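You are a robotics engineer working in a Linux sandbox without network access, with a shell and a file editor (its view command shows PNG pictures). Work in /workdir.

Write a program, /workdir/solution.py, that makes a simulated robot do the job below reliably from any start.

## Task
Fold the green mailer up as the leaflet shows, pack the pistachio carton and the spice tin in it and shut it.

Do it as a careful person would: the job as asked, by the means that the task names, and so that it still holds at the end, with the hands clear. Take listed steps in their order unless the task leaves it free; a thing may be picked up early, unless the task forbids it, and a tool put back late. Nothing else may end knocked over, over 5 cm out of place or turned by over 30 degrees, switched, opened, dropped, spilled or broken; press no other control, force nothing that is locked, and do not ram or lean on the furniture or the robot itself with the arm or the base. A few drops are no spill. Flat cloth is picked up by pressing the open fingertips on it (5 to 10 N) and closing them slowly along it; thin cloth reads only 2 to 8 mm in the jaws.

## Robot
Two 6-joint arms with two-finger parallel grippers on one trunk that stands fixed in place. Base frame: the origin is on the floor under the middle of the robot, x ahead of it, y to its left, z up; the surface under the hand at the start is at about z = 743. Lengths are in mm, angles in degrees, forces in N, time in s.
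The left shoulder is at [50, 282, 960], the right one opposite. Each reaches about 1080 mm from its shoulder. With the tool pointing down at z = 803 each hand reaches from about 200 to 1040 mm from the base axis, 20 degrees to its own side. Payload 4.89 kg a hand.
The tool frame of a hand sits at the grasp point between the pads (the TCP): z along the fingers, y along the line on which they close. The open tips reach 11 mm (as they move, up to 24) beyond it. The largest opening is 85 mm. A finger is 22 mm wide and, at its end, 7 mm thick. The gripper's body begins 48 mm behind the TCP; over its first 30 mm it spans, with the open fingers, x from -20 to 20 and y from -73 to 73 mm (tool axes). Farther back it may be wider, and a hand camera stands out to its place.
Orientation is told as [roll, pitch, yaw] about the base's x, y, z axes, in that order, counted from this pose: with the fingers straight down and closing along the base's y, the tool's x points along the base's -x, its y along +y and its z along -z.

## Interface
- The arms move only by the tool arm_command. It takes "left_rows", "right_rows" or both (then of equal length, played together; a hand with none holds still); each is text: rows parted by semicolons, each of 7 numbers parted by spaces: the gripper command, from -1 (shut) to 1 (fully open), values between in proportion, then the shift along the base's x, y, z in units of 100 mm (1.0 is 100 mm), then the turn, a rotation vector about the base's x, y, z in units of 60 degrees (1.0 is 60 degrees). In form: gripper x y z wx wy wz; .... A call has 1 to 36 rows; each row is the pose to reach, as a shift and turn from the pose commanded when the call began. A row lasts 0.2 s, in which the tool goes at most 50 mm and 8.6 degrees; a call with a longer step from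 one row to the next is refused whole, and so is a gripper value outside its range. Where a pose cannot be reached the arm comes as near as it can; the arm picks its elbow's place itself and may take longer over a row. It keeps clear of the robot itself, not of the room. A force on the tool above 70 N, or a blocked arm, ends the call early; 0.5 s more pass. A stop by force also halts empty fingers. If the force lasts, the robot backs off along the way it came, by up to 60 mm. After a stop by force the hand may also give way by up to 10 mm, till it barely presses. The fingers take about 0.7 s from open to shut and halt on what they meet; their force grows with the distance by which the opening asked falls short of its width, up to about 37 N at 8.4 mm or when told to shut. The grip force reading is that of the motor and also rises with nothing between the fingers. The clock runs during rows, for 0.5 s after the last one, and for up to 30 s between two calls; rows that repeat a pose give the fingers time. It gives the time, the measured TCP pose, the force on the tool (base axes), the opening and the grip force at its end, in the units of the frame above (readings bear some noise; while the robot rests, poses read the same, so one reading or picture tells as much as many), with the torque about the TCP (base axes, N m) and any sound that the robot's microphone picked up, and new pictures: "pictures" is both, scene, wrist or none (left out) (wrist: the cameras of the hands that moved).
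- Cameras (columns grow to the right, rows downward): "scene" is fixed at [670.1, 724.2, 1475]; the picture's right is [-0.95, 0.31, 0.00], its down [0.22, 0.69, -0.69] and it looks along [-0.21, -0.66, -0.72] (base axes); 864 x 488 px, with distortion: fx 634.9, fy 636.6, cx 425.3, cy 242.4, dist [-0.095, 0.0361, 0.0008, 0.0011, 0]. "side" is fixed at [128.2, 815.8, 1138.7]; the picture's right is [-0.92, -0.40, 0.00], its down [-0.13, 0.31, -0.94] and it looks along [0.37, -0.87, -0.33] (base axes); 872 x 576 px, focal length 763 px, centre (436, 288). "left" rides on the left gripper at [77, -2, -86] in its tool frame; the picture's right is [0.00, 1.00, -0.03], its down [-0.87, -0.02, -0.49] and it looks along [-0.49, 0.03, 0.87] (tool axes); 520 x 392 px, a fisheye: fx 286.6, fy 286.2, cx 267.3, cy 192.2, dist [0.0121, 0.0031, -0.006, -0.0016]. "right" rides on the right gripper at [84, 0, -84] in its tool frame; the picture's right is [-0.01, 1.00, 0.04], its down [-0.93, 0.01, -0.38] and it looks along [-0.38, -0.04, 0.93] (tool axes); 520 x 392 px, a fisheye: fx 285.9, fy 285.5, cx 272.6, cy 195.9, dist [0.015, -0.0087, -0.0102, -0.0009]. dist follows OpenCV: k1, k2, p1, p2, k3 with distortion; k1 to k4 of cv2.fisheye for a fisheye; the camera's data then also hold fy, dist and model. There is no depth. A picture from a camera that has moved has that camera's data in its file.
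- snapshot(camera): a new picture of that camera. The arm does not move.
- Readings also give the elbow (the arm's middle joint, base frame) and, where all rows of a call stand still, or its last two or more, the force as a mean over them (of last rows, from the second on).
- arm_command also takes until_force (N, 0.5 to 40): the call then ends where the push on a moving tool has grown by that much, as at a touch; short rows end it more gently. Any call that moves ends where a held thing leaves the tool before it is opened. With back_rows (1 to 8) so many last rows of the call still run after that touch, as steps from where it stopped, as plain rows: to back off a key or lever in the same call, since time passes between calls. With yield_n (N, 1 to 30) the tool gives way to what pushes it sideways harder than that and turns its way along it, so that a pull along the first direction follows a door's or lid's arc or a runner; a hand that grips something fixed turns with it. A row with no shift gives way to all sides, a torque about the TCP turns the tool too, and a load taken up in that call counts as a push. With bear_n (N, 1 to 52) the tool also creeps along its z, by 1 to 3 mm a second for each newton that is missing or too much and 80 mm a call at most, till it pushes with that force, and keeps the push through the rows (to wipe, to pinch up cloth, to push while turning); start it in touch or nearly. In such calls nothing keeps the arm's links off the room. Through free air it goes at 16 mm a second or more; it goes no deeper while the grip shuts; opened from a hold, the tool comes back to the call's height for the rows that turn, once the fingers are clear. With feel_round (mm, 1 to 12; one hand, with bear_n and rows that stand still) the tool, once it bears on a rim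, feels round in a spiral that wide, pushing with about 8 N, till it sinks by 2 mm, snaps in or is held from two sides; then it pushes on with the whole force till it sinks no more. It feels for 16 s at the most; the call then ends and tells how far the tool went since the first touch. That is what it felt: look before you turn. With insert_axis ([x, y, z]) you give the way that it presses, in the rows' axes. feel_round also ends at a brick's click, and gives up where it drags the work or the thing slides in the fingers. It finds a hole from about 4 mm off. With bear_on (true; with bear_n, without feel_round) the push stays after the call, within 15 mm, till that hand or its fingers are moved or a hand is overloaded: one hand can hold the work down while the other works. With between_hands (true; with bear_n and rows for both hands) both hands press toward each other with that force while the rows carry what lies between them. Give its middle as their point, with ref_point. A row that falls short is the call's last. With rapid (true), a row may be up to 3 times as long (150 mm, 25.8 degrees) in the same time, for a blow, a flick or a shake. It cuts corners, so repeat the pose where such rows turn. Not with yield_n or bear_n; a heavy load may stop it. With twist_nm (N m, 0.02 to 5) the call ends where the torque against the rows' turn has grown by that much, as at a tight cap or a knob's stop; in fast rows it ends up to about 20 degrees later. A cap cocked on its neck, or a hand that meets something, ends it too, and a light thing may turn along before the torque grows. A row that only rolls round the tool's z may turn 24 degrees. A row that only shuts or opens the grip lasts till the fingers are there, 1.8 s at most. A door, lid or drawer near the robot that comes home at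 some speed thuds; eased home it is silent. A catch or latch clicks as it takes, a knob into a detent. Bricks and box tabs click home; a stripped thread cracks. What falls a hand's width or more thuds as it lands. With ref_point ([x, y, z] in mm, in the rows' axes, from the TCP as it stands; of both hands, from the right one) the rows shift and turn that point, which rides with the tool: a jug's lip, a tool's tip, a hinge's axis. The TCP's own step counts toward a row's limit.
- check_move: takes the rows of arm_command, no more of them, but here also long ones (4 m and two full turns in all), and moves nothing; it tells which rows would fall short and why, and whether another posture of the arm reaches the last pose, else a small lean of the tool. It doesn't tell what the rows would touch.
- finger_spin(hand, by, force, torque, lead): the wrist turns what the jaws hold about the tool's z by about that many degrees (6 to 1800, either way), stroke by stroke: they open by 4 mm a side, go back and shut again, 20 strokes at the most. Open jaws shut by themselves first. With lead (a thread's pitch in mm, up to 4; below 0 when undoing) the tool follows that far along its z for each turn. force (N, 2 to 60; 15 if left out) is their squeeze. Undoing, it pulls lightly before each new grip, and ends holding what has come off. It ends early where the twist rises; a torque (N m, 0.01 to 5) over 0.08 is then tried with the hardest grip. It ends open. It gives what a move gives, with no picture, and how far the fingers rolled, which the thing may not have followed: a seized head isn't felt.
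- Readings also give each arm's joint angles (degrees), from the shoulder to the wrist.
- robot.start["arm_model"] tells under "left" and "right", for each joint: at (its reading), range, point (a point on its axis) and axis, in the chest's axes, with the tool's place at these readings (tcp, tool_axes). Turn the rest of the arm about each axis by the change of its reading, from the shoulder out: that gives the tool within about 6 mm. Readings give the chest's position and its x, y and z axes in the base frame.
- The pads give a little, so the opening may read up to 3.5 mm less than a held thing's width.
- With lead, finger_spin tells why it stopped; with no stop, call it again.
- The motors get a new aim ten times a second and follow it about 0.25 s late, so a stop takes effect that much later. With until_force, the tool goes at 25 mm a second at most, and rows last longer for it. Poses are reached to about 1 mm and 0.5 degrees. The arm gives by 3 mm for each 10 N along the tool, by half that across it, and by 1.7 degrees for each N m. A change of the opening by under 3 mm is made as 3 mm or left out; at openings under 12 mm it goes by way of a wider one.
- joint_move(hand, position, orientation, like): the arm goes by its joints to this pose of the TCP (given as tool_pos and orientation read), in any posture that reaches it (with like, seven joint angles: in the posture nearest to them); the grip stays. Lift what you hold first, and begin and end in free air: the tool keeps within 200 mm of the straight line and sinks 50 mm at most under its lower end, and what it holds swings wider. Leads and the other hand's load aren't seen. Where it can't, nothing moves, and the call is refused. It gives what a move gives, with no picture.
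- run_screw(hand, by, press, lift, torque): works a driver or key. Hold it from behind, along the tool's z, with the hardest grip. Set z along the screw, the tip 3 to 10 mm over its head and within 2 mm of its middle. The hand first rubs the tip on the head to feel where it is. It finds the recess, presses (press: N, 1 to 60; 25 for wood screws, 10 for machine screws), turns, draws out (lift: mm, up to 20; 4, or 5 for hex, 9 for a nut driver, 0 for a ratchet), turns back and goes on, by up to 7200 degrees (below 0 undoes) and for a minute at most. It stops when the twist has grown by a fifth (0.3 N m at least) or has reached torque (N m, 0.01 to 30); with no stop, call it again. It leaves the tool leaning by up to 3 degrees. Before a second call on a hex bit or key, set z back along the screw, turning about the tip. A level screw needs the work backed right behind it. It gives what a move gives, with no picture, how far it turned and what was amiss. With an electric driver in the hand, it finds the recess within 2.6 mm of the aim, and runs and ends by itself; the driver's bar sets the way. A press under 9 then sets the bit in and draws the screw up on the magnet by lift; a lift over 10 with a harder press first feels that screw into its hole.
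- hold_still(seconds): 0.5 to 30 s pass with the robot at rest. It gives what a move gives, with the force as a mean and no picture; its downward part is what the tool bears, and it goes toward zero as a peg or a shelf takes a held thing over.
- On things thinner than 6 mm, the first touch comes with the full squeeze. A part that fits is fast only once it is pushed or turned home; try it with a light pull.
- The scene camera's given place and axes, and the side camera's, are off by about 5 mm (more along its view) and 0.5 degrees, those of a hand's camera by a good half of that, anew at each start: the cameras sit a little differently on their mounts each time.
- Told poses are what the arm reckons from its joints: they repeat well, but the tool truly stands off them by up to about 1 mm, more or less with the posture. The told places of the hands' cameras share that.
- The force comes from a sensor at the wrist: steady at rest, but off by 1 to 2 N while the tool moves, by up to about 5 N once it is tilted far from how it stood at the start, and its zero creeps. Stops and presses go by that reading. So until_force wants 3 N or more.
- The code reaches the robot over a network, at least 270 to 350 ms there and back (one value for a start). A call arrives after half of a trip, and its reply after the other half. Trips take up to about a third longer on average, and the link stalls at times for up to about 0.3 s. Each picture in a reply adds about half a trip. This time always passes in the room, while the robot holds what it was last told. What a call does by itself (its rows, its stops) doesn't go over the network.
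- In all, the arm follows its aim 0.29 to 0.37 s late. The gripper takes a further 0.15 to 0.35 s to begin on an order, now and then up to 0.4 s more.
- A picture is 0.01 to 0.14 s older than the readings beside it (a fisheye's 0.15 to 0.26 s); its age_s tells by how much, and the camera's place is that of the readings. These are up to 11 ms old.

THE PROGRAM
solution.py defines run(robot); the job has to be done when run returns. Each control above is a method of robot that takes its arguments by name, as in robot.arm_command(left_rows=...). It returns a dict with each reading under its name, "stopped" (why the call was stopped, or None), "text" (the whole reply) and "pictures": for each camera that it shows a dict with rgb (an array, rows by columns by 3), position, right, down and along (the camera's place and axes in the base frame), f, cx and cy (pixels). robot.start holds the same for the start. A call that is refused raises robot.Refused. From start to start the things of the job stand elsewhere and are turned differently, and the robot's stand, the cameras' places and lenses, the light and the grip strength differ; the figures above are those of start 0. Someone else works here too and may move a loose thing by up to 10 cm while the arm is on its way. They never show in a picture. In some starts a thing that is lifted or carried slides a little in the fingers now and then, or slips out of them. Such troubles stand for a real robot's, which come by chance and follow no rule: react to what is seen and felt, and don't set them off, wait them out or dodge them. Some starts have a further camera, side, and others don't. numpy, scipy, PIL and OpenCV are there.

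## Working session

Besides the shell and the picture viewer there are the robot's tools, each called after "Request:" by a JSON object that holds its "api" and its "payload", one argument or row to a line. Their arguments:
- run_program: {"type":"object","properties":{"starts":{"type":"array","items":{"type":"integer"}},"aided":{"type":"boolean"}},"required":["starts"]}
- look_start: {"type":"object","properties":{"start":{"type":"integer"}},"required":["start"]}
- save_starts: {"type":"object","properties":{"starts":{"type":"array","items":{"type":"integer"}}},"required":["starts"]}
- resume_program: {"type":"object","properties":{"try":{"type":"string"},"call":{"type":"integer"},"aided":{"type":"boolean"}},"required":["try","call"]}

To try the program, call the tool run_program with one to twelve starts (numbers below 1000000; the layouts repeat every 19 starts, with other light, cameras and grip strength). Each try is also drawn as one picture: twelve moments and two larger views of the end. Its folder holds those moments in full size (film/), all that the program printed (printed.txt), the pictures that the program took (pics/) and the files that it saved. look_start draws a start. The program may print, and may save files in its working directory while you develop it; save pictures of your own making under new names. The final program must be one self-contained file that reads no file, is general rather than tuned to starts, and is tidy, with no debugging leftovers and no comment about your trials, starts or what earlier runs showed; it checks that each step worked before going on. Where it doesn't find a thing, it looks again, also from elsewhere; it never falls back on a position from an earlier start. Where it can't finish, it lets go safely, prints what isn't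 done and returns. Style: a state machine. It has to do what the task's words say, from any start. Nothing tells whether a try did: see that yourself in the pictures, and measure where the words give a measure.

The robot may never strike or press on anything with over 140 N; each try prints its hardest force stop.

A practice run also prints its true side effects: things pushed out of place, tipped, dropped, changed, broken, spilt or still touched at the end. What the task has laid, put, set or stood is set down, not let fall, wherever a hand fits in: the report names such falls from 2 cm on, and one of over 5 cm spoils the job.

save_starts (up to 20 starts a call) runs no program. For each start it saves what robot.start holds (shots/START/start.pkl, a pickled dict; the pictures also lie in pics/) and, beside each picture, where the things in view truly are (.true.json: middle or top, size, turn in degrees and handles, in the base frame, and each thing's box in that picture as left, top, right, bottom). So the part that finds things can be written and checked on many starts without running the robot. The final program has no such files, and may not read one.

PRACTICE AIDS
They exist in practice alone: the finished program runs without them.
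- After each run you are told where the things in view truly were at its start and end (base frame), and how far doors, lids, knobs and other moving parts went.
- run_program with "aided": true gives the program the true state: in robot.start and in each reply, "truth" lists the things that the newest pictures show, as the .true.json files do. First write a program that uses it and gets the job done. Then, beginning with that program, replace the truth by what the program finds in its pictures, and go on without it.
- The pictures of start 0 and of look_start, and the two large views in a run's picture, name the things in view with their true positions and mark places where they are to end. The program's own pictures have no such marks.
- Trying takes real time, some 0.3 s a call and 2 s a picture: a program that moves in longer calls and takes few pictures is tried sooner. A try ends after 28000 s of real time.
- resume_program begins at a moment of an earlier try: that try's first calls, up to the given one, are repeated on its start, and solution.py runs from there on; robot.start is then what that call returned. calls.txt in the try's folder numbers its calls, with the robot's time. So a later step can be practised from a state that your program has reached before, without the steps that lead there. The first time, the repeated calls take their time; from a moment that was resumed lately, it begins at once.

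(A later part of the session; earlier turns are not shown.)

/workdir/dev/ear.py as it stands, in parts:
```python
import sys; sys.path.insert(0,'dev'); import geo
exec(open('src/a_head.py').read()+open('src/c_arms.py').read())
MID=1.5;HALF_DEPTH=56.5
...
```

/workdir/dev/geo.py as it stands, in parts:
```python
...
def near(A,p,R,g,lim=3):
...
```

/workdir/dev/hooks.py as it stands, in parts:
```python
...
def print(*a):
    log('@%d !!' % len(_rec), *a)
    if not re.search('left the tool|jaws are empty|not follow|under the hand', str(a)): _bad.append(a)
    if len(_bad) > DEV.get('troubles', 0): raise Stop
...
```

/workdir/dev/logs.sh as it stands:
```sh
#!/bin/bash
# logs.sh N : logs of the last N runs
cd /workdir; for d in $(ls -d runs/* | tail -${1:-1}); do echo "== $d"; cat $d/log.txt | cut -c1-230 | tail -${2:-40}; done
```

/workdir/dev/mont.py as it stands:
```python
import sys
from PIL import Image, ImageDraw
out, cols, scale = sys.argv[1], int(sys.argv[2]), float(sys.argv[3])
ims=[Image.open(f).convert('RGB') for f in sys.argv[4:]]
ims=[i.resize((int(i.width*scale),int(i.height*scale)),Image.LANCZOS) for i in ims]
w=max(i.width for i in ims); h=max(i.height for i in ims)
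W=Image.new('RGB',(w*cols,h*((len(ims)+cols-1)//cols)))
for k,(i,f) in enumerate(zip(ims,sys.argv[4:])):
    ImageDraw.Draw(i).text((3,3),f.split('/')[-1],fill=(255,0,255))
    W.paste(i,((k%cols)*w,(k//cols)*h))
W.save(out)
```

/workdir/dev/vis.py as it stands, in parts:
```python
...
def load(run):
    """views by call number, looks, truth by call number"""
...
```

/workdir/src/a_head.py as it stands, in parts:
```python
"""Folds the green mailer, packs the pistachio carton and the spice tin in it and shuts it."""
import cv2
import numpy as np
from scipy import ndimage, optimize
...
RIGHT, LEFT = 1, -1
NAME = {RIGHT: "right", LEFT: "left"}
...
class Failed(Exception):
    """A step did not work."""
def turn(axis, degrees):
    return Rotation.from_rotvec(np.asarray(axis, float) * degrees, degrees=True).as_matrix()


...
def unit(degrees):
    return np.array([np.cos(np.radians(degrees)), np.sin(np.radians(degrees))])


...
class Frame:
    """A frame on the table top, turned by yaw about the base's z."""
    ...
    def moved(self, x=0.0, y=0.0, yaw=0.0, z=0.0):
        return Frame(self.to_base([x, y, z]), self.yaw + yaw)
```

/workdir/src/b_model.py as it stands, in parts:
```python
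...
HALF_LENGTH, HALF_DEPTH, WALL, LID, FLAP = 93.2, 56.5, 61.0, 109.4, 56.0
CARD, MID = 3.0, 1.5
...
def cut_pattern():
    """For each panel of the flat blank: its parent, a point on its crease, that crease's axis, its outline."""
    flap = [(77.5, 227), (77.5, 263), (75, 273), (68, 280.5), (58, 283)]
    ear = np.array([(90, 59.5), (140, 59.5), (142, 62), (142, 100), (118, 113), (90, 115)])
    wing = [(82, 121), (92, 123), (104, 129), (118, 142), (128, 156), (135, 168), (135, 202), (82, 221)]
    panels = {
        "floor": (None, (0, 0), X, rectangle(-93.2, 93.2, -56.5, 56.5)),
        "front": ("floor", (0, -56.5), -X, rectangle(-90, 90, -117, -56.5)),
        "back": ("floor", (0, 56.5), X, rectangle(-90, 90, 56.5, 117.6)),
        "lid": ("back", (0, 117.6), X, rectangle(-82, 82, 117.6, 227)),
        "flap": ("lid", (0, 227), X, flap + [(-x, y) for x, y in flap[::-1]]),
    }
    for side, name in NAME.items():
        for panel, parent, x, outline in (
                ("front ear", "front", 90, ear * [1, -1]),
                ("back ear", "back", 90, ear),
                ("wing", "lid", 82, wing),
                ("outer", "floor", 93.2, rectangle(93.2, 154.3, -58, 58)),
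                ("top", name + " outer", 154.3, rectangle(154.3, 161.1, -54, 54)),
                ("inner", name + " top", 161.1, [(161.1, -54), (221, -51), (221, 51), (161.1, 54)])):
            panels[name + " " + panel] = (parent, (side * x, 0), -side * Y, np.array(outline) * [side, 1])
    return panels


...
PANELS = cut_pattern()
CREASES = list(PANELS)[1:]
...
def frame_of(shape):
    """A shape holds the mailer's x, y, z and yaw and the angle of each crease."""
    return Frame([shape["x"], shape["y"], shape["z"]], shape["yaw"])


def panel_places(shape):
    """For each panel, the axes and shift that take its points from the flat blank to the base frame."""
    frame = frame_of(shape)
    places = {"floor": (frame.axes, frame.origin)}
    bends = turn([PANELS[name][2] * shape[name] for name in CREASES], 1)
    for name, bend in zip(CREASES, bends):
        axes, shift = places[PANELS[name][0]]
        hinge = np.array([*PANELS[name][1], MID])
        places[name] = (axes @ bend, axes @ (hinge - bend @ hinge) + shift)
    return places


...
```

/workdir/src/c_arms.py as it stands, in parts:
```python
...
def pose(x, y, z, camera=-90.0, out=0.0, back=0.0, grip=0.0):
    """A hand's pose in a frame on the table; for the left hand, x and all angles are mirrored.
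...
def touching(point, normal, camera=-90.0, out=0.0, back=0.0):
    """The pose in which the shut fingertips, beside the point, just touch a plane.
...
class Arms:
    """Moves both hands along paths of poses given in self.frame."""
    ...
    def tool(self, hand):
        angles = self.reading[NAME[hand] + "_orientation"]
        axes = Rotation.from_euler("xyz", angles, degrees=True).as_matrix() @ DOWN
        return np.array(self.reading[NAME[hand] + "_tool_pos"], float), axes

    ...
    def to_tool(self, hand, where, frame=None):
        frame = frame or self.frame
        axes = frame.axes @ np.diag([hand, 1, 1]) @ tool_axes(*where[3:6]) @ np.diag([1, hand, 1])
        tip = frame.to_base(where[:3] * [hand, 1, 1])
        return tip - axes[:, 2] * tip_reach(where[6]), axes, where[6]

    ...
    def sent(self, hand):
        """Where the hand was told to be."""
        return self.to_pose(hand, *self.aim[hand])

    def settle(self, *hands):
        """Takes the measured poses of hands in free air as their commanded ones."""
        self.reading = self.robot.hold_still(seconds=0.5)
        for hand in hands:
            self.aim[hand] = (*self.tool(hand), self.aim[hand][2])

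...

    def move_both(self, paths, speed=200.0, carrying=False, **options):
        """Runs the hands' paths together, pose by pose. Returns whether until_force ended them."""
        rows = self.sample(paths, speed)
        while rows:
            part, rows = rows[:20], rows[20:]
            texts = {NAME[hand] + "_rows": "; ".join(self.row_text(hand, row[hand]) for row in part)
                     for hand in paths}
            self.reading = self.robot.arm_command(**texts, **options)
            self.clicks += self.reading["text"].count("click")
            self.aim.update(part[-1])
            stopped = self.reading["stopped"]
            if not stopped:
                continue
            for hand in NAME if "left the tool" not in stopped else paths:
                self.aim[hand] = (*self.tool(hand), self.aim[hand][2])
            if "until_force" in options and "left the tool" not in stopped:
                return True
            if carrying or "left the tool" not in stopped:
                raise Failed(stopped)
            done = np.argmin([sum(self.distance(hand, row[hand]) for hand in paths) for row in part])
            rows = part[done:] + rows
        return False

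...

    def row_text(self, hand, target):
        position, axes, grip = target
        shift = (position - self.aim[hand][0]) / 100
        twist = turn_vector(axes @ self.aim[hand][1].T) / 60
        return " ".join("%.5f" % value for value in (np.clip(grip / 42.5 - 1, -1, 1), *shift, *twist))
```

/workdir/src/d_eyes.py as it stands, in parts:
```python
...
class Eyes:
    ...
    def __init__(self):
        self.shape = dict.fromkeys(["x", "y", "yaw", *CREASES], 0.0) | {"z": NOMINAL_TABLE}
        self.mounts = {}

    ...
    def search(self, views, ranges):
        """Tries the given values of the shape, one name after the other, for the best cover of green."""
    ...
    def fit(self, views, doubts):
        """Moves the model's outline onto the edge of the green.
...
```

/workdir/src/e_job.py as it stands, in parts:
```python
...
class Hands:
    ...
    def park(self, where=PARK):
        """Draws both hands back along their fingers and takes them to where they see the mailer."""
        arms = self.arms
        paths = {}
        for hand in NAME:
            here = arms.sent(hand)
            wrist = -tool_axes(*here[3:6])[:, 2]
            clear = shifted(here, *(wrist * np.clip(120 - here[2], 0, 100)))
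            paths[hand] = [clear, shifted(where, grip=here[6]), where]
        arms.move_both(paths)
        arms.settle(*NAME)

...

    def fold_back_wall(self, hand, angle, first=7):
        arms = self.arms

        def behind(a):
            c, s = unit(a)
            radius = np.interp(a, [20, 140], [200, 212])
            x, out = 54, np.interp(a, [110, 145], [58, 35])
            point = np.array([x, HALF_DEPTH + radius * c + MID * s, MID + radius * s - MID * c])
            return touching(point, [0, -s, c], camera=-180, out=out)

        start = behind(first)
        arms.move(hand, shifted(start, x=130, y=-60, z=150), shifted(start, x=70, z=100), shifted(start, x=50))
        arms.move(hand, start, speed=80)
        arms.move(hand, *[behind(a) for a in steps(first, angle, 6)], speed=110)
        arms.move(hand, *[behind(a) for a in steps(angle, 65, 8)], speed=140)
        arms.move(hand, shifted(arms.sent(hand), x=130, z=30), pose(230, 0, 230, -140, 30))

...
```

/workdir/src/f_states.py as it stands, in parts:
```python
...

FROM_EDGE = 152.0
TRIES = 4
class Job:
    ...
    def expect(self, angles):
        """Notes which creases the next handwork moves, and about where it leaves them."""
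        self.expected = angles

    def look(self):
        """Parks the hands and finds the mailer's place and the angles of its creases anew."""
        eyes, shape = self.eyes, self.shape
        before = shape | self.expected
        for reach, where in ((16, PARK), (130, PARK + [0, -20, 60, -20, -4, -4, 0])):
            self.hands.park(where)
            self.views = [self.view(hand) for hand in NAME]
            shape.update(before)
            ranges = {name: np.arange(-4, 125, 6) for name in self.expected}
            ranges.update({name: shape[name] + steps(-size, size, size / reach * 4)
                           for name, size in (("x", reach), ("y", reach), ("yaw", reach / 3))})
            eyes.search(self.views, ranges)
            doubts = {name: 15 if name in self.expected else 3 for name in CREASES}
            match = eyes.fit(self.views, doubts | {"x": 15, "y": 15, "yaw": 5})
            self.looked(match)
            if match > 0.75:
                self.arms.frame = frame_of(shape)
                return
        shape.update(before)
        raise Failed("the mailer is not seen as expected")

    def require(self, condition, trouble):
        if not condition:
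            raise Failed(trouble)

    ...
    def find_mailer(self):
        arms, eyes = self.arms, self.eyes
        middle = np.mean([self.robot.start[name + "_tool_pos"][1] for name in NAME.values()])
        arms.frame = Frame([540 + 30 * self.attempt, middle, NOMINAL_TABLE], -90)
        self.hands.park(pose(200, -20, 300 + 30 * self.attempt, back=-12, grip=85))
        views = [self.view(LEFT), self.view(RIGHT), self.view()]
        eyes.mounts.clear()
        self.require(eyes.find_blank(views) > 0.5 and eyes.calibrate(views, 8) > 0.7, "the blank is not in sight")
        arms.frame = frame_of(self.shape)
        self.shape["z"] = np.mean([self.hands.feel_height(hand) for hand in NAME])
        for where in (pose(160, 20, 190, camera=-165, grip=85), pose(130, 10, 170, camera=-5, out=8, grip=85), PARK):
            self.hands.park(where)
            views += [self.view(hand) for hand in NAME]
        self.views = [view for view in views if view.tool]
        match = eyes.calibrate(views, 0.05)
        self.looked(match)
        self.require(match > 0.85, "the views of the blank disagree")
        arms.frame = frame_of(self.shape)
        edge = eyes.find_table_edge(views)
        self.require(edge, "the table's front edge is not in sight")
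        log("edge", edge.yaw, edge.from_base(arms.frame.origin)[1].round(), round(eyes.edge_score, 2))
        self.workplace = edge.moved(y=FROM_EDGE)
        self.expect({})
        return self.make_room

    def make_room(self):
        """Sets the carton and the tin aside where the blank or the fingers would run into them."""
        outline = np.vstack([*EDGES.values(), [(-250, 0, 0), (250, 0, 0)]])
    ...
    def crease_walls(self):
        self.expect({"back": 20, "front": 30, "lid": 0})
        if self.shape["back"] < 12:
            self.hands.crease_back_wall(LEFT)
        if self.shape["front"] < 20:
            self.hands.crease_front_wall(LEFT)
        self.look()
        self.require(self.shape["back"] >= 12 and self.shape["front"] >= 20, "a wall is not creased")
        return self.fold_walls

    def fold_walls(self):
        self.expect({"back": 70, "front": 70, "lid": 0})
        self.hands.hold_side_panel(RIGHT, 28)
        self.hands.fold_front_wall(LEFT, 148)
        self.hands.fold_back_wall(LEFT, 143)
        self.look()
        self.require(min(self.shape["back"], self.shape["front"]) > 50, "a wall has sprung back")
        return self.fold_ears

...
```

Request:
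{"api": "run_program", "payload": {
  "starts": [1,14],
  "aided": true
}}

```text
start 1: the program ran to its end; ended at 210 s after 102 calls; force stops 0; side effects: none; picture: runs/037_start1/film.png
truly, at the start (base frame, mm): green mailer middle [484.0, 28.0, 751.0], turned -85.0 degrees; pistachio carton middle [472.0, 373.0, 759.0], turned 35.0 degrees; green mailer inside top [488.0, 28.0, 753.0], turned -85.0 degrees; spice tin middle [543.0, -266.0, 758.0], turned -43.0 degrees; green mailer right inner wall middle [499.0, -163.0, 751.0], turned to 0.0 degrees (shut 90.0, open 0.0); green mailer right wall top middle [496.0, -130.0, 751.0], turned to 0.0 degrees (shut 90.0, open 0.0); green mailer right outer wall middle [494.0, -96.0, 751.0], turned to -0.0 degrees (shut 90.0, open 0.0); green mailer right back ear middle [578.0, -80.0, 751.0], turned to 0.0 degrees (shut 90.0, open 0.0); green mailer left lid wing middle [648.0, 145.0, 751.0], turned to 0.0 degrees (shut 90.0, open 0.0); mailer leaflet middle [883.0, 101.0, 882.0], turned -78.0 degrees; green mailer right front ear middle [408.0, -94.0, 751.0], turned to -0.0 degrees (shut 90.0, open 0.0); green mailer left back ear middle [560.0, 149.0, 751.0], turned to 0.0 degrees (shut 90.0, open 0.0); green mailer right lid wing middle [665.0, -63.0, 751.0], turned to 0.0 degrees (shut 90.0, open 0.0); green mailer left inner wall middle [469.0, 218.0, 751.0], turned to 0.0 degrees (shut 90.0, open 0.0); green mailer back wall middle [571.0, 35.0, 751.0], turned to -0.0 degrees (shut 90.0, open 0.0); green mailer left wall top middle [471.0, 185.0, 751.0], turned to 0.0 degrees (shut 90.0, open 0.0)
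truly, at the end (base frame, mm): green mailer middle [449.0, 20.0, 768.0], turned -82.0 degrees; pistachio carton middle [472.0, 373.0, 759.0], turned 35.0 degrees; green mailer inside top [453.0, 21.0, 768.0], turned -82.0 degrees; spice tin middle [543.0, -266.0, 758.0], turned -43.0 degrees; green mailer right front ear middle [410.0, -101.0, 814.0], turned to -1.0 degrees (shut 90.0, open 0.0); green mailer left front ear middle [378.0, 126.0, 814.0], turned to -1.0 degrees (shut 90.0, open 0.0); green mailer right inner wall middle [475.0, -169.0, 768.0], turned to 0.2 degrees (shut 90.0, open 0.0); green mailer right wall top middle [470.0, -136.0, 768.0], turned to -0.2 degrees (shut 90.0, open 0.0); green mailer left inner wall middle [422.0, 210.0, 768.0], turned to 0.0 degrees (shut 90.0, open 0.0); green mailer left wall top middle [427.0, 177.0, 768.0], turned to 0.1 degrees (shut 90.0, open 0.0); green mailer front wall middle [394.0, 13.0, 815.0], turned to 71.9 degrees (shut 90.0, open 0.0); green mailer right outer wall middle [466.0, -103.0, 768.0], turned to 0.0 degrees (shut 90.0, open 0.0); green mailer left outer wall middle [431.0, 143.0, 768.0], turned to 0.3 degrees (shut 90.0, open 0.0); green mailer right back ear middle [547.0, -82.0, 752.0], turned to 0.3 degrees (shut 90.0, open 0.0); green mailer left back ear middle [515.0, 146.0, 752.0], turned to -0.1 degrees (shut 90.0, open 0.0); green mailer back wall middle [532.0, 32.0, 752.0], turned to 17.7 degrees (shut 90.0, open 0.0)
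truly, parts that move: green mailer right inner wall turns from 90 (shut) to 0 (open) degrees: 0 at the start, 0 to 0.2 on the way, 0.2 at the end; green mailer right wall top turns from 90 (shut) to 0 (open) degrees: 0 at the start, -0.2 to 0.1 on the way, -0.2 at the end; green mailer right outer wall turns from 90 (shut) to 0 (open) degrees: -0 at the start, -0 to 3.4 on the way, 0 at the end; green mailer right back ear turns from 90 (shut) to 0 (open) degrees: 0 at the start, 0 to 0.3 on the way, 0.3 at the end; green mailer left lid wing turns from 90 (shut) to 0 (open) degrees: 0 at the start, 0 to 0.8 on the way, 0.8 at the end; green mailer right front ear turns from 90 (shut) to 0 (open) degrees: -0 at the start, -3.5 to -0 on the way, -1 at the end; green mailer left back ear turns from 90 (shut) to 0 (open) degrees: 0 at the start, -0.2 to 0 on the way, -0.1 at the end; green mailer right lid wing turns from 90 (shut) to 0 (open) degrees: 0 at the start, 0 to 0.2 on the way, 0.2 at the end

start 14: the program ran to its end; ended at 239 s after 110 calls; force stops 0; side effects: none; picture: runs/037_start14/film.png
truly, at the start (base frame, mm): green mailer middle [419.0, -257.0, 737.0], turned -55.0 degrees; pistachio carton middle [513.0, 53.0, 745.0], turned -99.0 degrees; green mailer inside top [423.0, -255.0, 739.0], turned -55.0 degrees; spice tin middle [381.0, -501.0, 745.0], turned -107.0 degrees; green mailer left lid wing middle [502.0, -72.0, 737.0], turned to 0.0 degrees (shut 90.0, open 0.0); green mailer left back ear middle [424.0, -114.0, 737.0], turned to 0.0 degrees (shut 90.0, open 0.0); green mailer right inner wall middle [528.0, -414.0, 737.0], turned to 0.0 degrees (shut 90.0, open 0.0); green mailer right front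 ear middle [415.0, -400.0, 737.0], turned to -0.0 degrees (shut 90.0, open 0.0); green mailer right wall top middle [509.0, -387.0, 737.0], turned to 0.0 degrees (shut 90.0, open 0.0); green mailer lid middle [561.0, -159.0, 737.0], turned to -0.0 degrees (shut 90.0, open 0.0); green mailer back wall middle [491.0, -207.0, 737.0], turned to -0.0 degrees (shut 90.0, open 0.0); green mailer left outer wall middle [349.0, -155.0, 737.0], turned to -0.0 degrees (shut 90.0, open 0.0); green mailer left wall top middle [330.0, -127.0, 737.0], turned to 0.0 degrees (shut 90.0, open 0.0); green mailer right outer wall middle [490.0, -359.0, 737.0], turned to -0.0 degrees (shut 90.0, open 0.0); green mailer left inner wall middle [311.0, -100.0, 737.0], turned to 0.0 degrees (shut 90.0, open 0.0); green mailer tuck flap middle [628.0, -112.0, 737.0], turned to -0.0 degrees (shut 90.0, open 0.0)
truly, at the end (base frame, mm): green mailer middle [406.0, -258.0, 738.0], turned -100.0 degrees; pistachio carton middle [513.0, 53.0, 745.0], turned -99.0 degrees; green mailer inside top [410.0, -258.0, 739.0], turned -100.0 degrees; spice tin middle [373.0, -553.0, 745.0], turned 128.0 degrees; green mailer right inner wall middle [374.0, -446.0, 738.0], turned to 0.1 degrees (shut 90.0, open 0.0); green mailer right wall top middle [380.0, -413.0, 738.0], turned to -0.1 degrees (shut 90.0, open 0.0); green mailer right outer wall middle [385.0, -380.0, 738.0], turned to 0.0 degrees (shut 90.0, open 0.0); green mailer right front ear middle [306.0, -357.0, 752.0], turned to 0.0 degrees (shut 90.0, open 0.0); green mailer right back ear middle [470.0, -385.0, 746.0], turned to 0.3 degrees (shut 90.0, open 0.0); green mailer right lid wing middle [554.0, -389.0, 772.0], turned to 0.2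 degrees (shut 90.0, open 0.0); green mailer front wall middle [324.0, -244.0, 753.0], turned to 30.2 degrees (shut 90.0, open 0.0); green mailer back wall middle [490.0, -272.0, 747.0], turned to 17.4 degrees (shut 90.0, open 0.0); green mailer lid middle [571.0, -286.0, 772.0], turned to -0.1 degrees (shut 90.0, open 0.0); green mailer left inner wall middle [438.0, -69.0, 738.0], turned to -0.0 degrees (shut 90.0, open 0.0); green mailer left wall top middle [432.0, -102.0, 738.0], turned to 0.1 degrees (shut 90.0, open 0.0); green mailer tuck flap middle [648.0, -299.0, 796.0], turned to -0.0 degrees (shut 90.0, open 0.0)
truly, parts that move: green mailer left lid wing turns from 90 (shut) to 0 (open) degrees: 0 at the start, 0 to 0 on the way, 0 at the end; green mailer left back ear turns from 90 (shut) to 0 (open) degrees: 0 at the start, -0.3 to 0 on the way, 0 at the end; green mailer right inner wall turns from 90 (shut) to 0 (open) degrees: 0 at the start, 0 to 0.1 on the way, 0.1 at the end; green mailer right front ear turns from 90 (shut) to 0 (open) degrees: -0 at the start, -0 to -0 on the way, 0 at the end; green mailer right wall top turns from 90 (shut) to 0 (open) degrees: 0 at the start, -0.1 to 0.1 on the way, -0.1 at the end; green mailer lid turns from 90 (shut) to 0 (open) degrees: -0 at the start, -0.1 to 0.3 on the way, -0.1 at the end; green mailer back wall turns from 90 (shut) to 0 (open) degrees: -0 at the start, -0 to 50.7 on the way, 17.4 at the end; green mailer left outer wall turns from 90 (shut) to 0 (open) degrees: -0 at the start, -0 to 1.1 on the way, 0.3 at the end
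```

```bash
cd /workdir; dev/logs.sh 2
```

```text
== runs/037_start1
@27 find mailer m0.99 err 0.5 -0.1 -0.2 y-0.0
edge -80.0 194.0 0.23
@39 square blank m0.99 err 0.1 0.1 -0.2 y0.0
@76 crease walls m0.99 err 0.7 0.4 -0.2 y-0.0 F=26(30!) B=17? Lid=1?
@98 fold walls m0.63 err 0.2 8.5 -0.2 y0.0 F=80(72!) B=-8(18!) Lid=11?
@102 fold walls m0.74 err 0.1 12.2 -0.2 y0.0 F=74 B=-10(18!) Lid=11?
@102 !! fold walls: the mailer is not seen as expected
== runs/037_start14
@27 find mailer m0.97 err 0.5 0.5 0.1 y0.1
edge -101.0 170.0 0.22
  spice 0.94 at [ 181. -173.] err [ 1. -3.] 0
@40 ['set_down'] right arm can: row 2 (row 2: the arm would meet the robot's body; short by 2.0 mm and 6.0 degrees)
@41 ['set_down'] right arm can: row 1 (row 1: the arm would meet the robot's body; short by 5.0 mm and 0.0 degrees)
@42 ['set_down'] right arm can: row 1 (row 1: the arm would meet the robot's body; short by 3.0 mm and 0.0 degrees)
@49 make room m0.97 err 0.6 0.3 0.1 y0.0
@57 ['park'] right arm can: row 6 (row 6: the arm would meet the robot's body; short by 19.0 mm and 2.0 degrees)
@60 square blank m0.81 err -0.1 0.5 0.1 y0.3
@93 crease walls m0.98 err 0.3 1.1 0.1 y0.2 F=27 B=18? Lid=-0?
@96 ['fold_front_wall'] left  rm can: row 16 (row 16: the arm would meet the other arm; short by 5.0 mm and 0.0 degrees)
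@109 !! fold walls: row 1 steps farther than a row can; nothing moved
```

```bash
cd /workdir && ALL=1 python3 dev/show.py 37/1 77:96 | cut -c1-200; ALL=1 python3 dev/show.py 37/14 94:110 | cut -c1-200
```

```text
77 hold_side_panel<fold_walls R(188,-1,14 g56 F-1,0,1 ) B=18 F=30 M(-1,0,0,0)
78 hold<hold_side_panel R(188,0,5 g58 F2,-3,23 pad-/iR:-1 pad+/iR:-0) 
79  R(188,1,5 g58 F1,-3,28 pad-/iR:-1 pad+/iR:-0) 
80 fold_front_wall<fold_walls L(28,-131,3 g0 F-1,1,0 pad-/table:1) 
81  L(28,-121,2 g0 F0,0,0 pad-/table:1) 
82  L(28,-25,32 g0 F-3,-7,7 pad+/F:-1 plate+/F:-0) eFR=-4 F=139 eFL=-4 M(-1,4,-1,0)
83  L(27,-100,31 g0 F0,1,0 ) eFR=-1 F=72 eFL=-1
84  L(27,-110,111 g0 F0,0,0 ) 
85 fold_back_wall<fold_walls L(-118,101,147 g0 F1,0,0 ) 
86  L(-104,256,13 g0 F1,0,1 ) 
87  L(-56,257,14 g0 F-7,4,2 coupl+/WL:-2)  M(0,5,-1,0)
88  L(-54,29,208 g0 F1,0,0 ) Lid=-2
89  L(-55,-107,137 g0 F0,1,1 ) 
90  L(-54,146,186 g0 F1,0,0 ) 
91  L(-54,158,179 g0 F0,0,1 ) 
92  L(-231,-1,230 g0 F0,1,0 ) 
93 park<look L(-230,0,230 g0 F0,0,0 ) R(211,0,84 g56 F0,0,0 )  M(1,8,-1,17) stopped in row 3 (right hand): the held thing left the tool; the commanded 
94  L(-185,-60,255 g51 F0,1,1 ) R(185,-60,255 g74 F0,0,0 ) 
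95  L(-185,-61,255 g85 F0,1,0 ) R(185,-60,255 g85 F0,0,1 ) 
96 settle<park 
94 hold_side_panel<fold_walls R(187,0,13 g56 F0,0,0 ) B=17 F=30 M(-1,-1,-1,0)
95 hold<hold_side_panel R(187,0,5 g59 F-1,-1,27 pad+/iR:-1 pad-/iR:-1) 
96 fold_front_wall<fold_walls L(0,-127,56 g9 F0,0,0 )  left hand out of reach, approached as far as the arm can: row 16 (row 16: t
97  L(1,-117,56 g0 F0,0,0 ) 
98  L(1,-18,82 g0 F0,0,1 ) 
99  L(1,-96,84 g0 F0,1,1 ) 
100  L(1,-106,163 g0 F0,1,1 ) 
101 fold_back_wall<fold_walls L(-147,107,200 g0 F1,0,1 ) 
102  L(-133,262,66 g0 F1,1,2 ) 
103  L(-83,261,66 g0 F0,1,2 ) 
104  L(-83,34,261 g0 F0,0,1 ) 
105  L(-83,-102,190 g0 F0,1,1 ) 
106  L(-83,151,239 g0 F1,-1,2 ) 
107  L(-83,163,232 g0 F1,0,1 ) 
108  L(-259,6,284 g0 F1,0,1 ) 
109 park<look L(-259,6,283 g0 F1,0,1 ) R(210,0,85 g56 F0,1,0 )  M(0,-1,-1,0) stopped in row 3 (right hand): the held thing left the tool; the commanded 
```

```bash
cd /workdir && ls runs/037_start1/film; python3 - <<'E'
import pickle
r=pickle.load(open('/workdir/runs/037_start1/rec.pkl','rb'))
for x in r[84:93]: print(x['n'],x['rep']['t'],{k:(v.get('now'),v['centre'] if 'centre' in v else v.get('pivot')) for k,v in x['truth'].items() if k in('back wall','lid','tuck flap','green mailer','right back ear')}, x['truth'].get('right back ear',{}).get('axis'))
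E
python3 dev/mont.py v/a.png 3 0.6 runs/037_start1/film/{09,10,11}*
```

```text
00_0s.png
01_18s.png
02_29s.png
03_57s.png
04_68s.png
05_86s.png
06_96s.png
07_118s.png
08_131s.png
09_161s.png
10_182s.png
11_210s.png
85 170.3 {'green mailer': (None, [445.0, 21.0, 751.0]), 'right back ear': (0.3, [545.0, -81.0, 760.0]), 'lid': (0.1, [611.0, 44.0, 786.0])} [-0.94, -0.13, -0.3]
86 174.9 {'green mailer': (None, [445.0, 21.0, 751.0]), 'right back ear': (0.3, [545.0, -81.0, 760.0]), 'tuck flap': (-0.0, [688.0, 55.0, 811.0]), 'lid': (0.1, [611.0, 44.0, 786.0]), 'back wall': (17.5, [530.0, 33.0, 760.0])} [-0.94, -0.13, -0.3]
87 176.6 {'green mailer': (None, [446.0, 20.0, 751.0]), 'tuck flap': (-0.0, [689.0, 54.0, 810.0]), 'right back ear': (0.3, [545.0, -82.0, 760.0]), 'lid': (0.0, [611.0, 43.0, 785.0]), 'back wall': (17.1, [531.0, 32.0, 760.0])} [-0.95, -0.13, -0.29]
88 181.6 {'green mailer': (None, [446.0, 20.0, 751.0]), 'right back ear': (0.3, [545.0, -82.0, 760.0]), 'back wall': (16.7, [531.0, 32.0, 760.0])} [-0.95, -0.13, -0.29]
89 185.2 {'green mailer': (None, [446.0, 20.0, 751.0]), 'right back ear': (0.3, [545.0, -82.0, 760.0]), 'back wall': (16.7, [531.0, 32.0, 760.0])} [-0.95, -0.13, -0.29]
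90 190.3 {'green mailer': (None, [446.0, 20.0, 751.0]), 'right back ear': (0.3, [545.0, -82.0, 760.0]), 'lid': (-1.4, [612.0, 44.0, 783.0]), 'tuck flap': (-0.0, [690.0, 55.0, 805.0]), 'back wall': (16.7, [531.0, 32.0, 760.0])} [-0.95, -0.13, -0.29]
91 191.4 {'green mailer': (None, [446.0, 20.0, 751.0]), 'right back ear': (0.3, [545.0, -82.0, 760.0]), 'lid': (-1.4, [612.0, 44.0, 783.0]), 'tuck flap': (-0.0, [690.0, 55.0, 805.0]), 'back wall': (16.7, [531.0, 32.0, 760.0])} [-0.95, -0.13, -0.29]
92 195.1 {'green mailer': (None, [446.0, 20.0, 751.0]), 'right back ear': (0.3, [545.0, -82.0, 760.0]), 'back wall': (16.7, [531.0, 32.0, 760.0]), 'lid': (-1.4, [612.0, 44.0, 783.0])} [-0.95, -0.13, -0.29]
93 196.6 {'green mailer': (None, [449.0, 20.0, 768.0]), 'right back ear': (0.3, [547.0, -82.0, 752.0]), 'back wall': (17.7, [532.0, 32.0, 752.0])} [-0.99, -0.14, -0.01]
```

View /workdir/v/a.png

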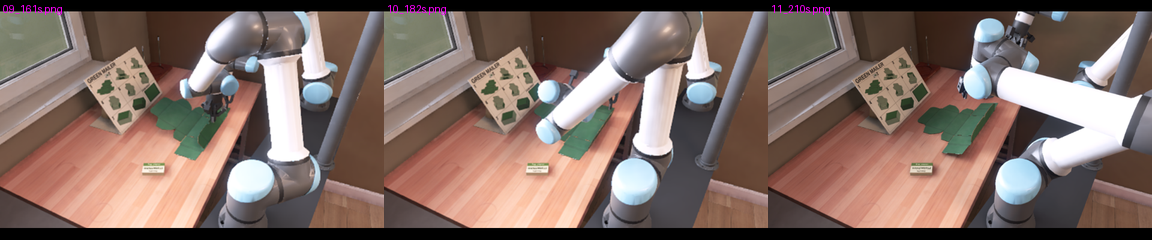

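```bash
cd /workdir && python3 - <<'E'
s=open('src/c_arms.py').read()
a=s.index('    def move_both(')
s=s[:a]+'''    def move_both(self, paths, speed=200.0, carrying=False, leeway=8.0, **options):
        """Runs the hands' paths together, pose by pose. Returns whether until_force ended them."""
        rows = self.sample(paths, speed)
        for _ in range(len(rows) + 5):
            part = [{hand: self.to_tool(hand, row[hand]) for hand in paths} for row in rows[:24]]
            texts = {NAME[hand] + "_rows": "; ".join(self.row_text(hand, row[hand]) for row in part)
                     for hand in paths}
            self.reading = self.robot.arm_command(**texts, **options)
            self.clicks += self.reading["text"].count("click")
            stopped = self.reading["stopped"] or ""
            short = re.search(r"out of reach.*?rows? (\\d+)", self.reading["text"])
            ended = re.search(r"row (\\d+)", stopped) or short
            done = min(int(ended[1]), len(part)) if ended else len(part)
            self.aim.update(part[done - 1])
            released = "left the tool" in stopped
            for hand in NAME if stopped and not released else paths if stopped or short else ():
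                self.aim[hand] = (*self.tool(hand), self.aim[hand][2])
            if "as much as was asked" in stopped:
                return True
            if stopped and (carrying or not released):
                raise Failed(stopped)
            rest = rows[done - released:]
            if not rest:
                break
            rows = self.sample({hand: [row[hand] for row in rest] for hand in paths}, speed)
        if max(abs(self.sent(hand) - rows[-1][hand])[:3].max() for hand in paths) > leeway:
            raise Failed("a hand does not reach its place")
        return False

    def sample(self, paths, speed):
        rows = []
        here = {hand: self.sent(hand) for hand in paths}
        for index in range(max(len(path) for path in paths.values())):
            there = {hand: path[min(index, len(path) - 1)] for hand, path in paths.items()}
            count = 1.0
            for hand in paths:
                change = there[hand] - here[hand]
                pace = min(speed, 90.0) if there[hand][2] < 50 else speed
                count = max(count, np.linalg.norm(change[:3]) / (0.2 * pace),
                            (abs(change[3]) + np.linalg.norm(change[4:6])) / 8.3,
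                            abs(change[6]) / (0.2 * min(speed, 100.0)))
            count = int(np.ceil(count - 1e-6))
            rows += [{hand: here[hand] + share * (there[hand] - here[hand]) for hand in paths}
                     for share in np.arange(1, count + 1) / count]
            here = there
        return rows

'''+s[s.index('    def row_text('):]
open('src/c_arms.py','w').write(s)
s=open('src/a_head.py').read()
s=s.replace('import cv2\n','import re\n\nimport cv2\n')
open('src/a_head.py','w').write(s)
s=open('src/e_job.py').read()
s=s.replace("        arms.move_both(paths)\n        arms.settle(*NAME)","        arms.move_both(paths, leeway=60)\n        arms.settle(*NAME)")
open('src/e_job.py','w').write(s)
s=open('src/b_model.py').read()
s=s.replace('''    places = {"floor": (frame.axes, frame.origin)}
    bends = turn([PANELS[name][2] * shape[name] for name in CREASES], 1)
    for name, bend in zip(CREASES, bends):
        axes, shift = places[PANELS[name][0]]
''','''    places = {}
    angles = shape | {"back": shape["back"] + shape["floor"]}
    bends = turn([PANELS[name][2] * angles[name] for name in PANELS], 1)
    for name, bend in zip(PANELS, bends):
        axes, shift = places.get(PANELS[name][0], (frame.axes, frame.origin))
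''').replace('"floor": (None, (0, 0), X,','"floor": (None, (0, 56.5), -X,')
s=s.replace('''"""A shape holds the mailer's x, y, z and yaw and the angle of each crease."""''','''"""A shape holds the mailer's x, y, z and yaw and the angle of each panel.

    The angles of the floor and the back wall count from the table, since the blank can tip back.
    """''')
open('src/b_model.py','w').write(s)
s=open('src/d_eyes.py').read()
s=s.replace('["x", "y", "yaw", *CREASES]','["x", "y", "yaw", *PANELS]')
open('src/d_eyes.py','w').write(s)
E
cat > dev/t1.py <<'E'
exec(open('/workdir/dev/vis.py').read())
import geo
class R: start={n+k:v for n in('left','right') for k,v in (('_orientation',[0,0,0]),('_tool_pos',[0,0,0]),('_grip_width',85))}
A=Arms(R); A.frame=Frame([0,0,0],0)
for camera,x,out0,rad in ((-180,54,58,200),(-90,60,58,200),(-90,60,62,205),(-120,58,60,205)):
    print('--',camera,x,out0,rad)
    def behind(a):
        c, s = unit(a); radius = np.interp(a, [20, 140], [rad, 212]); out=np.interp(a, [110, 145], [out0, 35])
        return touching(np.array([x, HALF_DEPTH + radius * c + MID * s, MID + radius * s - MID * c]), [0, -s, c], camera=camera, out=out)
    for B,a in ((13,7),(17,7),(24,7),(24,19),(45,41),(90,90),(120,120),(143,143)):
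        print(B,a,geo.near({'B':B,'F':70},*A.to_tool(LEFT,behind(a)),lim=9))
E
python3 dev/t1.py
```

```text
-- -180 54 58 200
13 7 ['coupl+/Lid:7', 'foll+/Lid:8', 'knuck-/T:0', 'knuck+/T:0', 'coupl+/WL:4', 'pad+/table:4']
17 7 ['foll+/Lid:6', 'coupl+/Lid:7', 'knuck+/T:5', 'coupl+/T:8', 'coupl+/WL:-0', 'driv+/WL:8', 'pad+/table:4']
24 7 ['coupl+/WL:-1', 'driv+/WL:5', 'pad+/table:4']
24 19 ['foll+/T:0', 'knuck+/T:1']
45 41 ['knuck+/T:2', 'foll+/T:3']
90 90 ['plate+/T:-0', 'pad+/T:6']
120 120 ['plate+/T:0', 'pad+/T:2']
143 143 ['pad+/T:-0', 'plate+/T:2']
-- -90 60 58 200
13 7 ['foll-/T:7', 'knuck-/T:7', 'coupl+/table:2']
17 7 ['foll-/T:4', 'coupl-/T:4', 'coupl+/table:2']
24 7 ['coupl+/table:2']
24 19 ['plate-/T:6', 'knuck-/T:7']
45 41 ['plate-/T:6', 'pad-/T:8']
90 90 ['pad-/T:-1', 'pad+/T:-1']
120 120 ['pad+/T:0', 'pad-/T:2']
143 143 ['pad+/T:-0', 'pad-/T:3']
-- -90 60 62 205
13 7 ['coupl+/table:-5']
17 7 ['foll-/T:8', 'coupl-/T:8', 'coupl+/table:-5']
24 7 ['coupl+/table:-5']
24 19 ['plate-/T:8']
45 41 ['plate-/T:8']
90 90 ['pad+/T:-1', 'pad-/T:-1']
120 120 ['pad+/T:-0', 'plate+/T:2']
143 143 ['pad+/T:-0', 'pad-/T:3']
-- -120 58 60 205
13 7 ['knuck-/T:2', 'foll-/T:4', 'pad+/table:-1']
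17 7 ['foll-/T:6', 'coupl-/T:7', 'pad+/table:-1']
24 7 ['pad+/table:-1']
24 19 ['knuck-/T:4', 'foll-/T:6']
45 41 ['pad-/T:6', 'pad+/T:7']
90 90 ['plate+/T:-0', 'pad+/T:-0']
120 120 ['plate+/T:-0', 'pad+/T:1']
143 143 ['pad+/T:0', 'plate+/T:1']
```

```bash
cd /workdir && python3 - <<'E'
s=open('src/e_job.py').read()
s=s.replace("hand, angle, first=7)","hand, angle, first=8)").replace("x, out = 54, np.interp(a, [110, 145], [58, 35])","x, out = 58, np.interp(a, [110, 145], [57, 35])")
s=s.replace("[0, -s, c], camera=-180, out=out)","[0, -s, c], out=out)").replace("pose(230, 0, 230, -140, 30)","pose(230, 0, 230, -60, 30)")
open('src/e_job.py','w').write(s)
s=open('src/f_states.py').read()
s=s.replace('''        self.workplace = edge.moved(y=FROM_EDGE)
''','''        self.workplace = edge.moved(y=FROM_EDGE)
        for hand, name in NAME.items():
            shoulder = self.robot.start["arm_model"][name]["point"][0][:2]
            while np.linalg.norm(self.workplace.origin[:2] - shoulder) < FROM_SHOULDER:
                self.workplace = self.workplace.moved(x=-10 * hand)
''').replace("FROM_EDGE = 152.0","FROM_EDGE, FROM_SHOULDER = 152.0, 460.0")
s=s.replace('''self.expect({"back": 20, "front": 30, "lid": 0})
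        if self.shape["back"] < 12:''','''self.expect({"back": 18, "floor": 0, "front": 30, "lid": 0})
        if self.shape["back"] + self.shape["floor"] < 12:''').replace('''self.require(self.shape["back"] >= 12 and self.shape["front"] >= 20,''','''self.require(self.shape["back"] + self.shape["floor"] >= 12 and self.shape["front"] >= 18,''').replace('self.shape["front"] < 20','self.shape["front"] < 18')
s=s.replace('''self.expect({"back": 70, "front": 70, "lid": 0})''','''self.expect({"back": 70, "floor": 0, "front": 70, "lid": 0})''')
s=s.replace('''doubts = {name: 15 if name in self.expected else 3 for name in CREASES}
            match = eyes.fit(self.views, doubts | {"x": 15, "y": 15, "yaw": 5})''','''doubts = dict.fromkeys(CREASES, 3) | dict.fromkeys([*self.expected, "x", "y", "yaw"], 15)
            match = eyes.fit(self.views, doubts)''')
open('src/f_states.py','w').write(s)
E
./mk
```

```text
(no output)
```

Request:
{"api": "run_program", "payload": {
  "starts": [1,14],
  "aided": true
}}

```text
start 1: the program ran to its end; ended at 193 s after 91 calls; force stops 0; side effects: none; picture: runs/038_start1/film.png
truly, at the start (base frame, mm): green mailer middle [484.0, 28.0, 751.0], turned -85.0 degrees; pistachio carton middle [472.0, 373.0, 759.0], turned 35.0 degrees; green mailer inside top [488.0, 28.0, 753.0], turned -85.0 degrees; spice tin middle [543.0, -266.0, 758.0], turned -43.0 degrees; green mailer right inner wall middle [499.0, -163.0, 751.0], turned to 0.0 degrees (shut 90.0, open 0.0); green mailer right wall top middle [496.0, -130.0, 751.0], turned to 0.0 degrees (shut 90.0, open 0.0); green mailer right outer wall middle [494.0, -96.0, 751.0], turned to -0.0 degrees (shut 90.0, open 0.0); green mailer right back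 ear middle [578.0, -80.0, 751.0], turned to 0.0 degrees (shut 90.0, open 0.0); green mailer left lid wing middle [648.0, 145.0, 751.0], turned to 0.0 degrees (shut 90.0, open 0.0); mailer leaflet middle [883.0, 101.0, 882.0], turned -78.0 degrees; green mailer right front ear middle [408.0, -94.0, 751.0], turned to -0.0 degrees (shut 90.0, open 0.0); green mailer left back ear middle [560.0, 149.0, 751.0], turned to 0.0 degrees (shut 90.0, open 0.0); green mailer right lid wing middle [665.0, -63.0, 751.0], turned to 0.0 degrees (shut 90.0, open 0.0); green mailer left inner wall middle [469.0, 218.0, 751.0], turned to 0.0 degrees (shut 90.0, open 0.0); green mailer back wall middle [571.0, 35.0, 751.0], turned to -0.0 degrees (shut 90.0, open 0.0); green mailer left wall top middle [471.0, 185.0, 751.0], turned to 0.0 degrees (shut 90.0, open 0.0)
truly, at the end (base frame, mm): green mailer middle [449.0, 22.0, 765.0], turned -82.0 degrees; pistachio carton middle [472.0, 373.0, 759.0], turned 35.0 degrees; green mailer inside top [453.0, 22.0, 766.0], turned -82.0 degrees; spice tin middle [543.0, -266.0, 758.0], turned -43.0 degrees; green mailer left front ear middle [377.0, 128.0, 808.0], turned to -1.0 degrees (shut 90.0, open 0.0); green mailer right front ear middle [407.0, -100.0, 808.0], turned to -0.9 degrees (shut 90.0, open 0.0); green mailer right inner wall middle [474.0, -168.0, 765.0], turned to 0.2 degrees (shut 90.0, open 0.0); green mailer right wall top middle [470.0, -135.0, 765.0], turned to -0.2 degrees (shut 90.0, open 0.0); green mailer left inner wall middle [424.0, 211.0, 765.0], turned to -0.5 degrees (shut 90.0, open 0.0); green mailer left wall top middle [428.0, 178.0, 766.0], turned to -0.6 degrees (shut 90.0, open 0.0); green mailer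 right outer wall middle [465.0, -101.0, 765.0], turned to 0.0 degrees (shut 90.0, open 0.0); green mailer left outer wall middle [432.0, 145.0, 765.0], turned to 0.6 degrees (shut 90.0, open 0.0); green mailer front wall middle [392.0, 14.0, 809.0], turned to 71.9 degrees (shut 90.0, open 0.0); green mailer right back ear middle [547.0, -81.0, 752.0], turned to 0.3 degrees (shut 90.0, open 0.0); green mailer left back ear middle [517.0, 147.0, 752.0], turned to -0.1 degrees (shut 90.0, open 0.0); green mailer back wall middle [533.0, 33.0, 752.0], turned to 14.6 degrees (shut 90.0, open 0.0)
truly, parts that move: green mailer right inner wall turns from 90 (shut) to 0 (open) degrees: 0 at the start, 0 to 0.2 on the way, 0.2 at the end; green mailer right wall top turns from 90 (shut) to 0 (open) degrees: 0 at the start, -0.2 to 0.1 on the way, -0.2 at the end; green mailer right outer wall turns from 90 (shut) to 0 (open) degrees: -0 at the start, -0 to 3.3 on the way, 0 at the end; green mailer right back ear turns from 90 (shut) to 0 (open) degrees: 0 at the start, 0 to 0.3 on the way, 0.3 at the end; green mailer left lid wing turns from 90 (shut) to 0 (open) degrees: 0 at the start, 0 to 0 on the way, -0 at the end; green mailer right front ear turns from 90 (shut) to 0 (open) degrees: -0 at the start, -3.4 to -0 on the way, -0.9 at the end; green mailer left back ear turns from 90 (shut) to 0 (open) degrees: 0 at the start, -0.2 to 0 on the way, -0.1 at the end; green mailer right lid wing turns from 90 (shut) to 0 (open) degrees: 0 at the start, 0 to 0.2 on the way, 0.2 at the end

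start 14: the program ran to its end; ended at 311 s after 148 calls; force stops 0; side effects: none; picture: runs/038_start14/film.png
truly, at the start (base frame, mm): green mailer middle [419.0, -257.0, 737.0], turned -55.0 degrees; pistachio carton middle [513.0, 53.0, 745.0], turned -99.0 degrees; green mailer inside top [423.0, -255.0, 739.0], turned -55.0 degrees; spice tin middle [381.0, -501.0, 745.0], turned -107.0 degrees; green mailer left lid wing middle [502.0, -72.0, 737.0], turned to 0.0 degrees (shut 90.0, open 0.0); green mailer left back ear middle [424.0, -114.0, 737.0], turned to 0.0 degrees (shut 90.0, open 0.0); green mailer right inner wall middle [528.0, -414.0, 737.0], turned to 0.0 degrees (shut 90.0, open 0.0); green mailer right front ear middle [415.0, -400.0, 737.0], turned to -0.0 degrees (shut 90.0, open 0.0); green mailer right wall top middle [509.0, -387.0, 737.0], turned to 0.0 degrees (shut 90.0, open 0.0); green mailer lid middle [561.0, -159.0, 737.0], turned to -0.0 degrees (shut 90.0, open 0.0); green mailer back wall middle [491.0, -207.0, 737.0], turned to -0.0 degrees (shut 90.0, open 0.0); green mailer left outer wall middle [349.0, -155.0, 737.0], turned to -0.0 degrees (shut 90.0, open 0.0); green mailer left wall top middle [330.0, -127.0, 737.0], turned to 0.0 degrees (shut 90.0, open 0.0); green mailer right outer wall middle [490.0, -359.0, 737.0], turned to -0.0 degrees (shut 90.0, open 0.0); green mailer left inner wall middle [311.0, -100.0, 737.0], turned to 0.0 degrees (shut 90.0, open 0.0); green mailer tuck flap middle [628.0, -112.0, 737.0], turned to -0.0 degrees (shut 90.0, open 0.0)
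truly, at the end (base frame, mm): green mailer middle [434.0, -138.0, 754.0], turned -102.0 degrees; pistachio carton middle [511.0, 182.0, 745.0], turned -11.0 degrees; green mailer inside top [438.0, -139.0, 754.0], turned -102.0 degrees; spice tin middle [389.0, -440.0, 745.0], turned 116.0 degrees; green mailer right front ear middle [355.0, -239.0, 798.0], turned to -1.0 degrees (shut 90.0, open 0.0); green mailer left front ear middle [404.0, -14.0, 798.0], turned to -1.0 degrees (shut 90.0, open 0.0); green mailer right inner wall middle [393.0, -325.0, 754.0], turned to 0.2 degrees (shut 90.0, open 0.0); green mailer right wall top middle [400.0, -293.0, 754.0], turned to -0.2 degrees (shut 90.0, open 0.0); green mailer left inner wall middle [474.0, 49.0, 754.0], turned to -0.6 degrees (shut 90.0, open 0.0); green mailer left wall top middle [467.0, 16.0, 754.0], turned to -0.0 degrees (shut 90.0, open 0.0); green mailer right outer wall middle [408.0, -260.0, 754.0], turned to 0.0 degrees (shut 90.0, open 0.0); green mailer left outer wall middle [460.0, -17.0, 754.0], turned to 0.3 degrees (shut 90.0, open 0.0); green mailer front wall middle [380.0, -127.0, 799.0], turned to 72.4 degrees (shut 90.0, open 0.0); green mailer right back ear middle [491.0, -268.0, 738.0], turned to 0.3 degrees (shut 90.0, open 0.0); green mailer left back ear middle [539.0, -44.0, 738.0], turned to -0.1 degrees (shut 90.0, open 0.0); green mailer back wall middle [517.0, -156.0, 738.0], turned to 16.3 degrees (shut 90.0, open 0.0)
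truly, parts that move: green mailer left lid wing turns from 90 (shut) to 0 (open) degrees: 0 at the start, 0 to 0 on the way, -0 at the end; green mailer left back ear turns from 90 (shut) to 0 (open) degrees: 0 at the start, -0.3 to 0 on the way, -0.1 at the end; green mailer right inner wall turns from 90 (shut) to 0 (open) degrees: 0 at the start, -0.1 to 0.2 on the way, 0.2 at the end; green mailer right front ear turns from 90 (shut) to 0 (open) degrees: -0 at the start, -4 to -0 on the way, -1 at the end; green mailer right wall top turns from 90 (shut) to 0 (open) degrees: 0 at the start, -0.2 to 0.1 on the way, -0.2 at the end; green mailer lid turns from 90 (shut) to 0 (open) degrees: -0 at the start, -0.5 to 0.3 on the way, -0.5 at the end; green mailer back wall turns from 90 (shut) to 0 (open) degrees: -0 at the start, -0 to 50.2 on the way, 16.3 at the end; green mailer left outer wall turns from 90 (shut) to 0 (open) degrees: -0 at the start, -0 to 1.1 on the way, 0.3 at the end
```

```bash
cd /workdir; dev/logs.sh 2
```

```text
== runs/038_start1
@25 find mailer m0.99 err 0.5 -0.0 -0.2 y-0.1
edge -80.0 194.0 0.23
@36 square blank m0.99 err 0.2 -0.1 -0.2 y-0.0
@71 crease walls m0.99 err 0.3 0.1 -0.2 y-0.1 F=25(29!) B=17? Lid=1?
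@91 fold walls m0.81 err 0.2 -1.1 -0.2 y-0.2 F=78(72!) B=1(15!) Lid=-1?
@91 !! fold walls: a wall has sprung back
== runs/038_start14
@25 find mailer m0.97 err 0.4 0.5 0.1 y0.1
edge -101.0 170.0 0.22
  pista 0.83 at [-201.  254.] err [-0. -0.] 0
@47 make room m0.97 err 0.6 0.8 0.1 y0.1
  spice 0.94 at [ 181. -173.] err [ 1. -3.] 0
@67 make room m0.97 err 0.0 0.7 0.1 y0.1
@79 square blank m0.97 err -0.5 0.3 0.1 y0.2
@79 !! square blank: the blank did not follow the hand
@85 square blank m0.99 err -0.5 0.3 0.1 y0.3
@96 square blank m0.97 err -0.6 0.6 0.1 y0.2
@129 crease walls m0.94 err -0.5 -1.8 0.1 y0.3 F=29 B=0(17!) Lid=-0?
@148 fold walls m0.94 err -0.4 -1.9 0.1 y0.2 F=144(72!) B=1(16!) Lid=-1?
@148 !! fold walls: a wall has sprung back
```

```bash
cd /workdir && ALL=1 python3 dev/show.py 38/1 79:86 82,83 | cut -c1-200; python3 - <<'E'
import pickle
r=pickle.load(open('/workdir/runs/038_start1/rec.pkl','rb'))
for x in r[79:86]: print(x['n'],x['rep']['t'],{k:(v.get('now'),v['centre']) for k,v in x['truth'].items() if k in('back wall','lid','tuck flap')})
E
grep -n "back wall" runs/038_start1/*.txt | cut -c1-200 | head; ls runs/038_start1; ls runs/038_start1/film; sed -n 80,86p runs/038_start1/calls.txt | cut -c1-200
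```

```text
79 fold_front_wall<fold_walls L(28,-111,111 g0 F0,1,-1 ) B=17 F=72 M(0,5,-1,0)
80 fold_back_wall<fold_walls L(-118,256,63 g0 F1,-1,1 ) 
81  L(-108,256,13 g0 F1,0,1 ) 
82  L(-57,256,13 g0 F1,-1,0 ) 
83  L(-58,-65,175 g0 F1,1,1 ) B=14
84  L(-58,-107,138 g0 F0,2,1 ) 
85  L(-58,155,181 g0 F1,-1,1 ) 
86  L(-230,0,230 g0 F1,1,0 ) 
80 166.4 {'tuck flap': (-0.0, [690.0, 54.0, 811.0]), 'lid': (0.0, [612.0, 44.0, 786.0]), 'back wall': (17.4, [532.0, 33.0, 760.0])}
81 167.9 {'tuck flap': (-0.0, [690.0, 54.0, 811.0]), 'lid': (0.0, [612.0, 44.0, 786.0]), 'back wall': (17.4, [532.0, 33.0, 760.0])}
82 169.7 {'tuck flap': (-0.0, [690.0, 55.0, 811.0]), 'lid': (0.0, [612.0, 44.0, 786.0]), 'back wall': (17.4, [532.0, 33.0, 760.0])}
83 175.5 {'back wall': (14.2, [532.0, 34.0, 759.0])}
84 177.4 {'back wall': (14.2, [532.0, 34.0, 759.0])}
85 182.2 {'lid': (-1.0, [614.0, 45.0, 779.0]), 'tuck flap': (-0.0, [693.0, 55.0, 797.0]), 'back wall': (14.2, [532.0, 34.0, 759.0])}
86 186.2 {'back wall': (14.2, [532.0, 34.0, 759.0]), 'lid': (-1.0, [614.0, 45.0, 779.0])}
calls.txt
film
film.png
log.txt
looks.pkl
pics
printed.txt
rec.pkl
solution.py
00_0s.png
01_12s.png
02_30s.png
03_44s.png
04_67s.png
05_79s.png
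06_96s.png
07_111s.png
08_133s.png
09_151s.png
10_177s.png
11_193s.png
80 166.4 s arm_command
81 167.9 s arm_command
82 169.7 s arm_command
83 175.5 s arm_command
84 177.4 s arm_command
85 182.2 s arm_command
86 186.2 s arm_command
```

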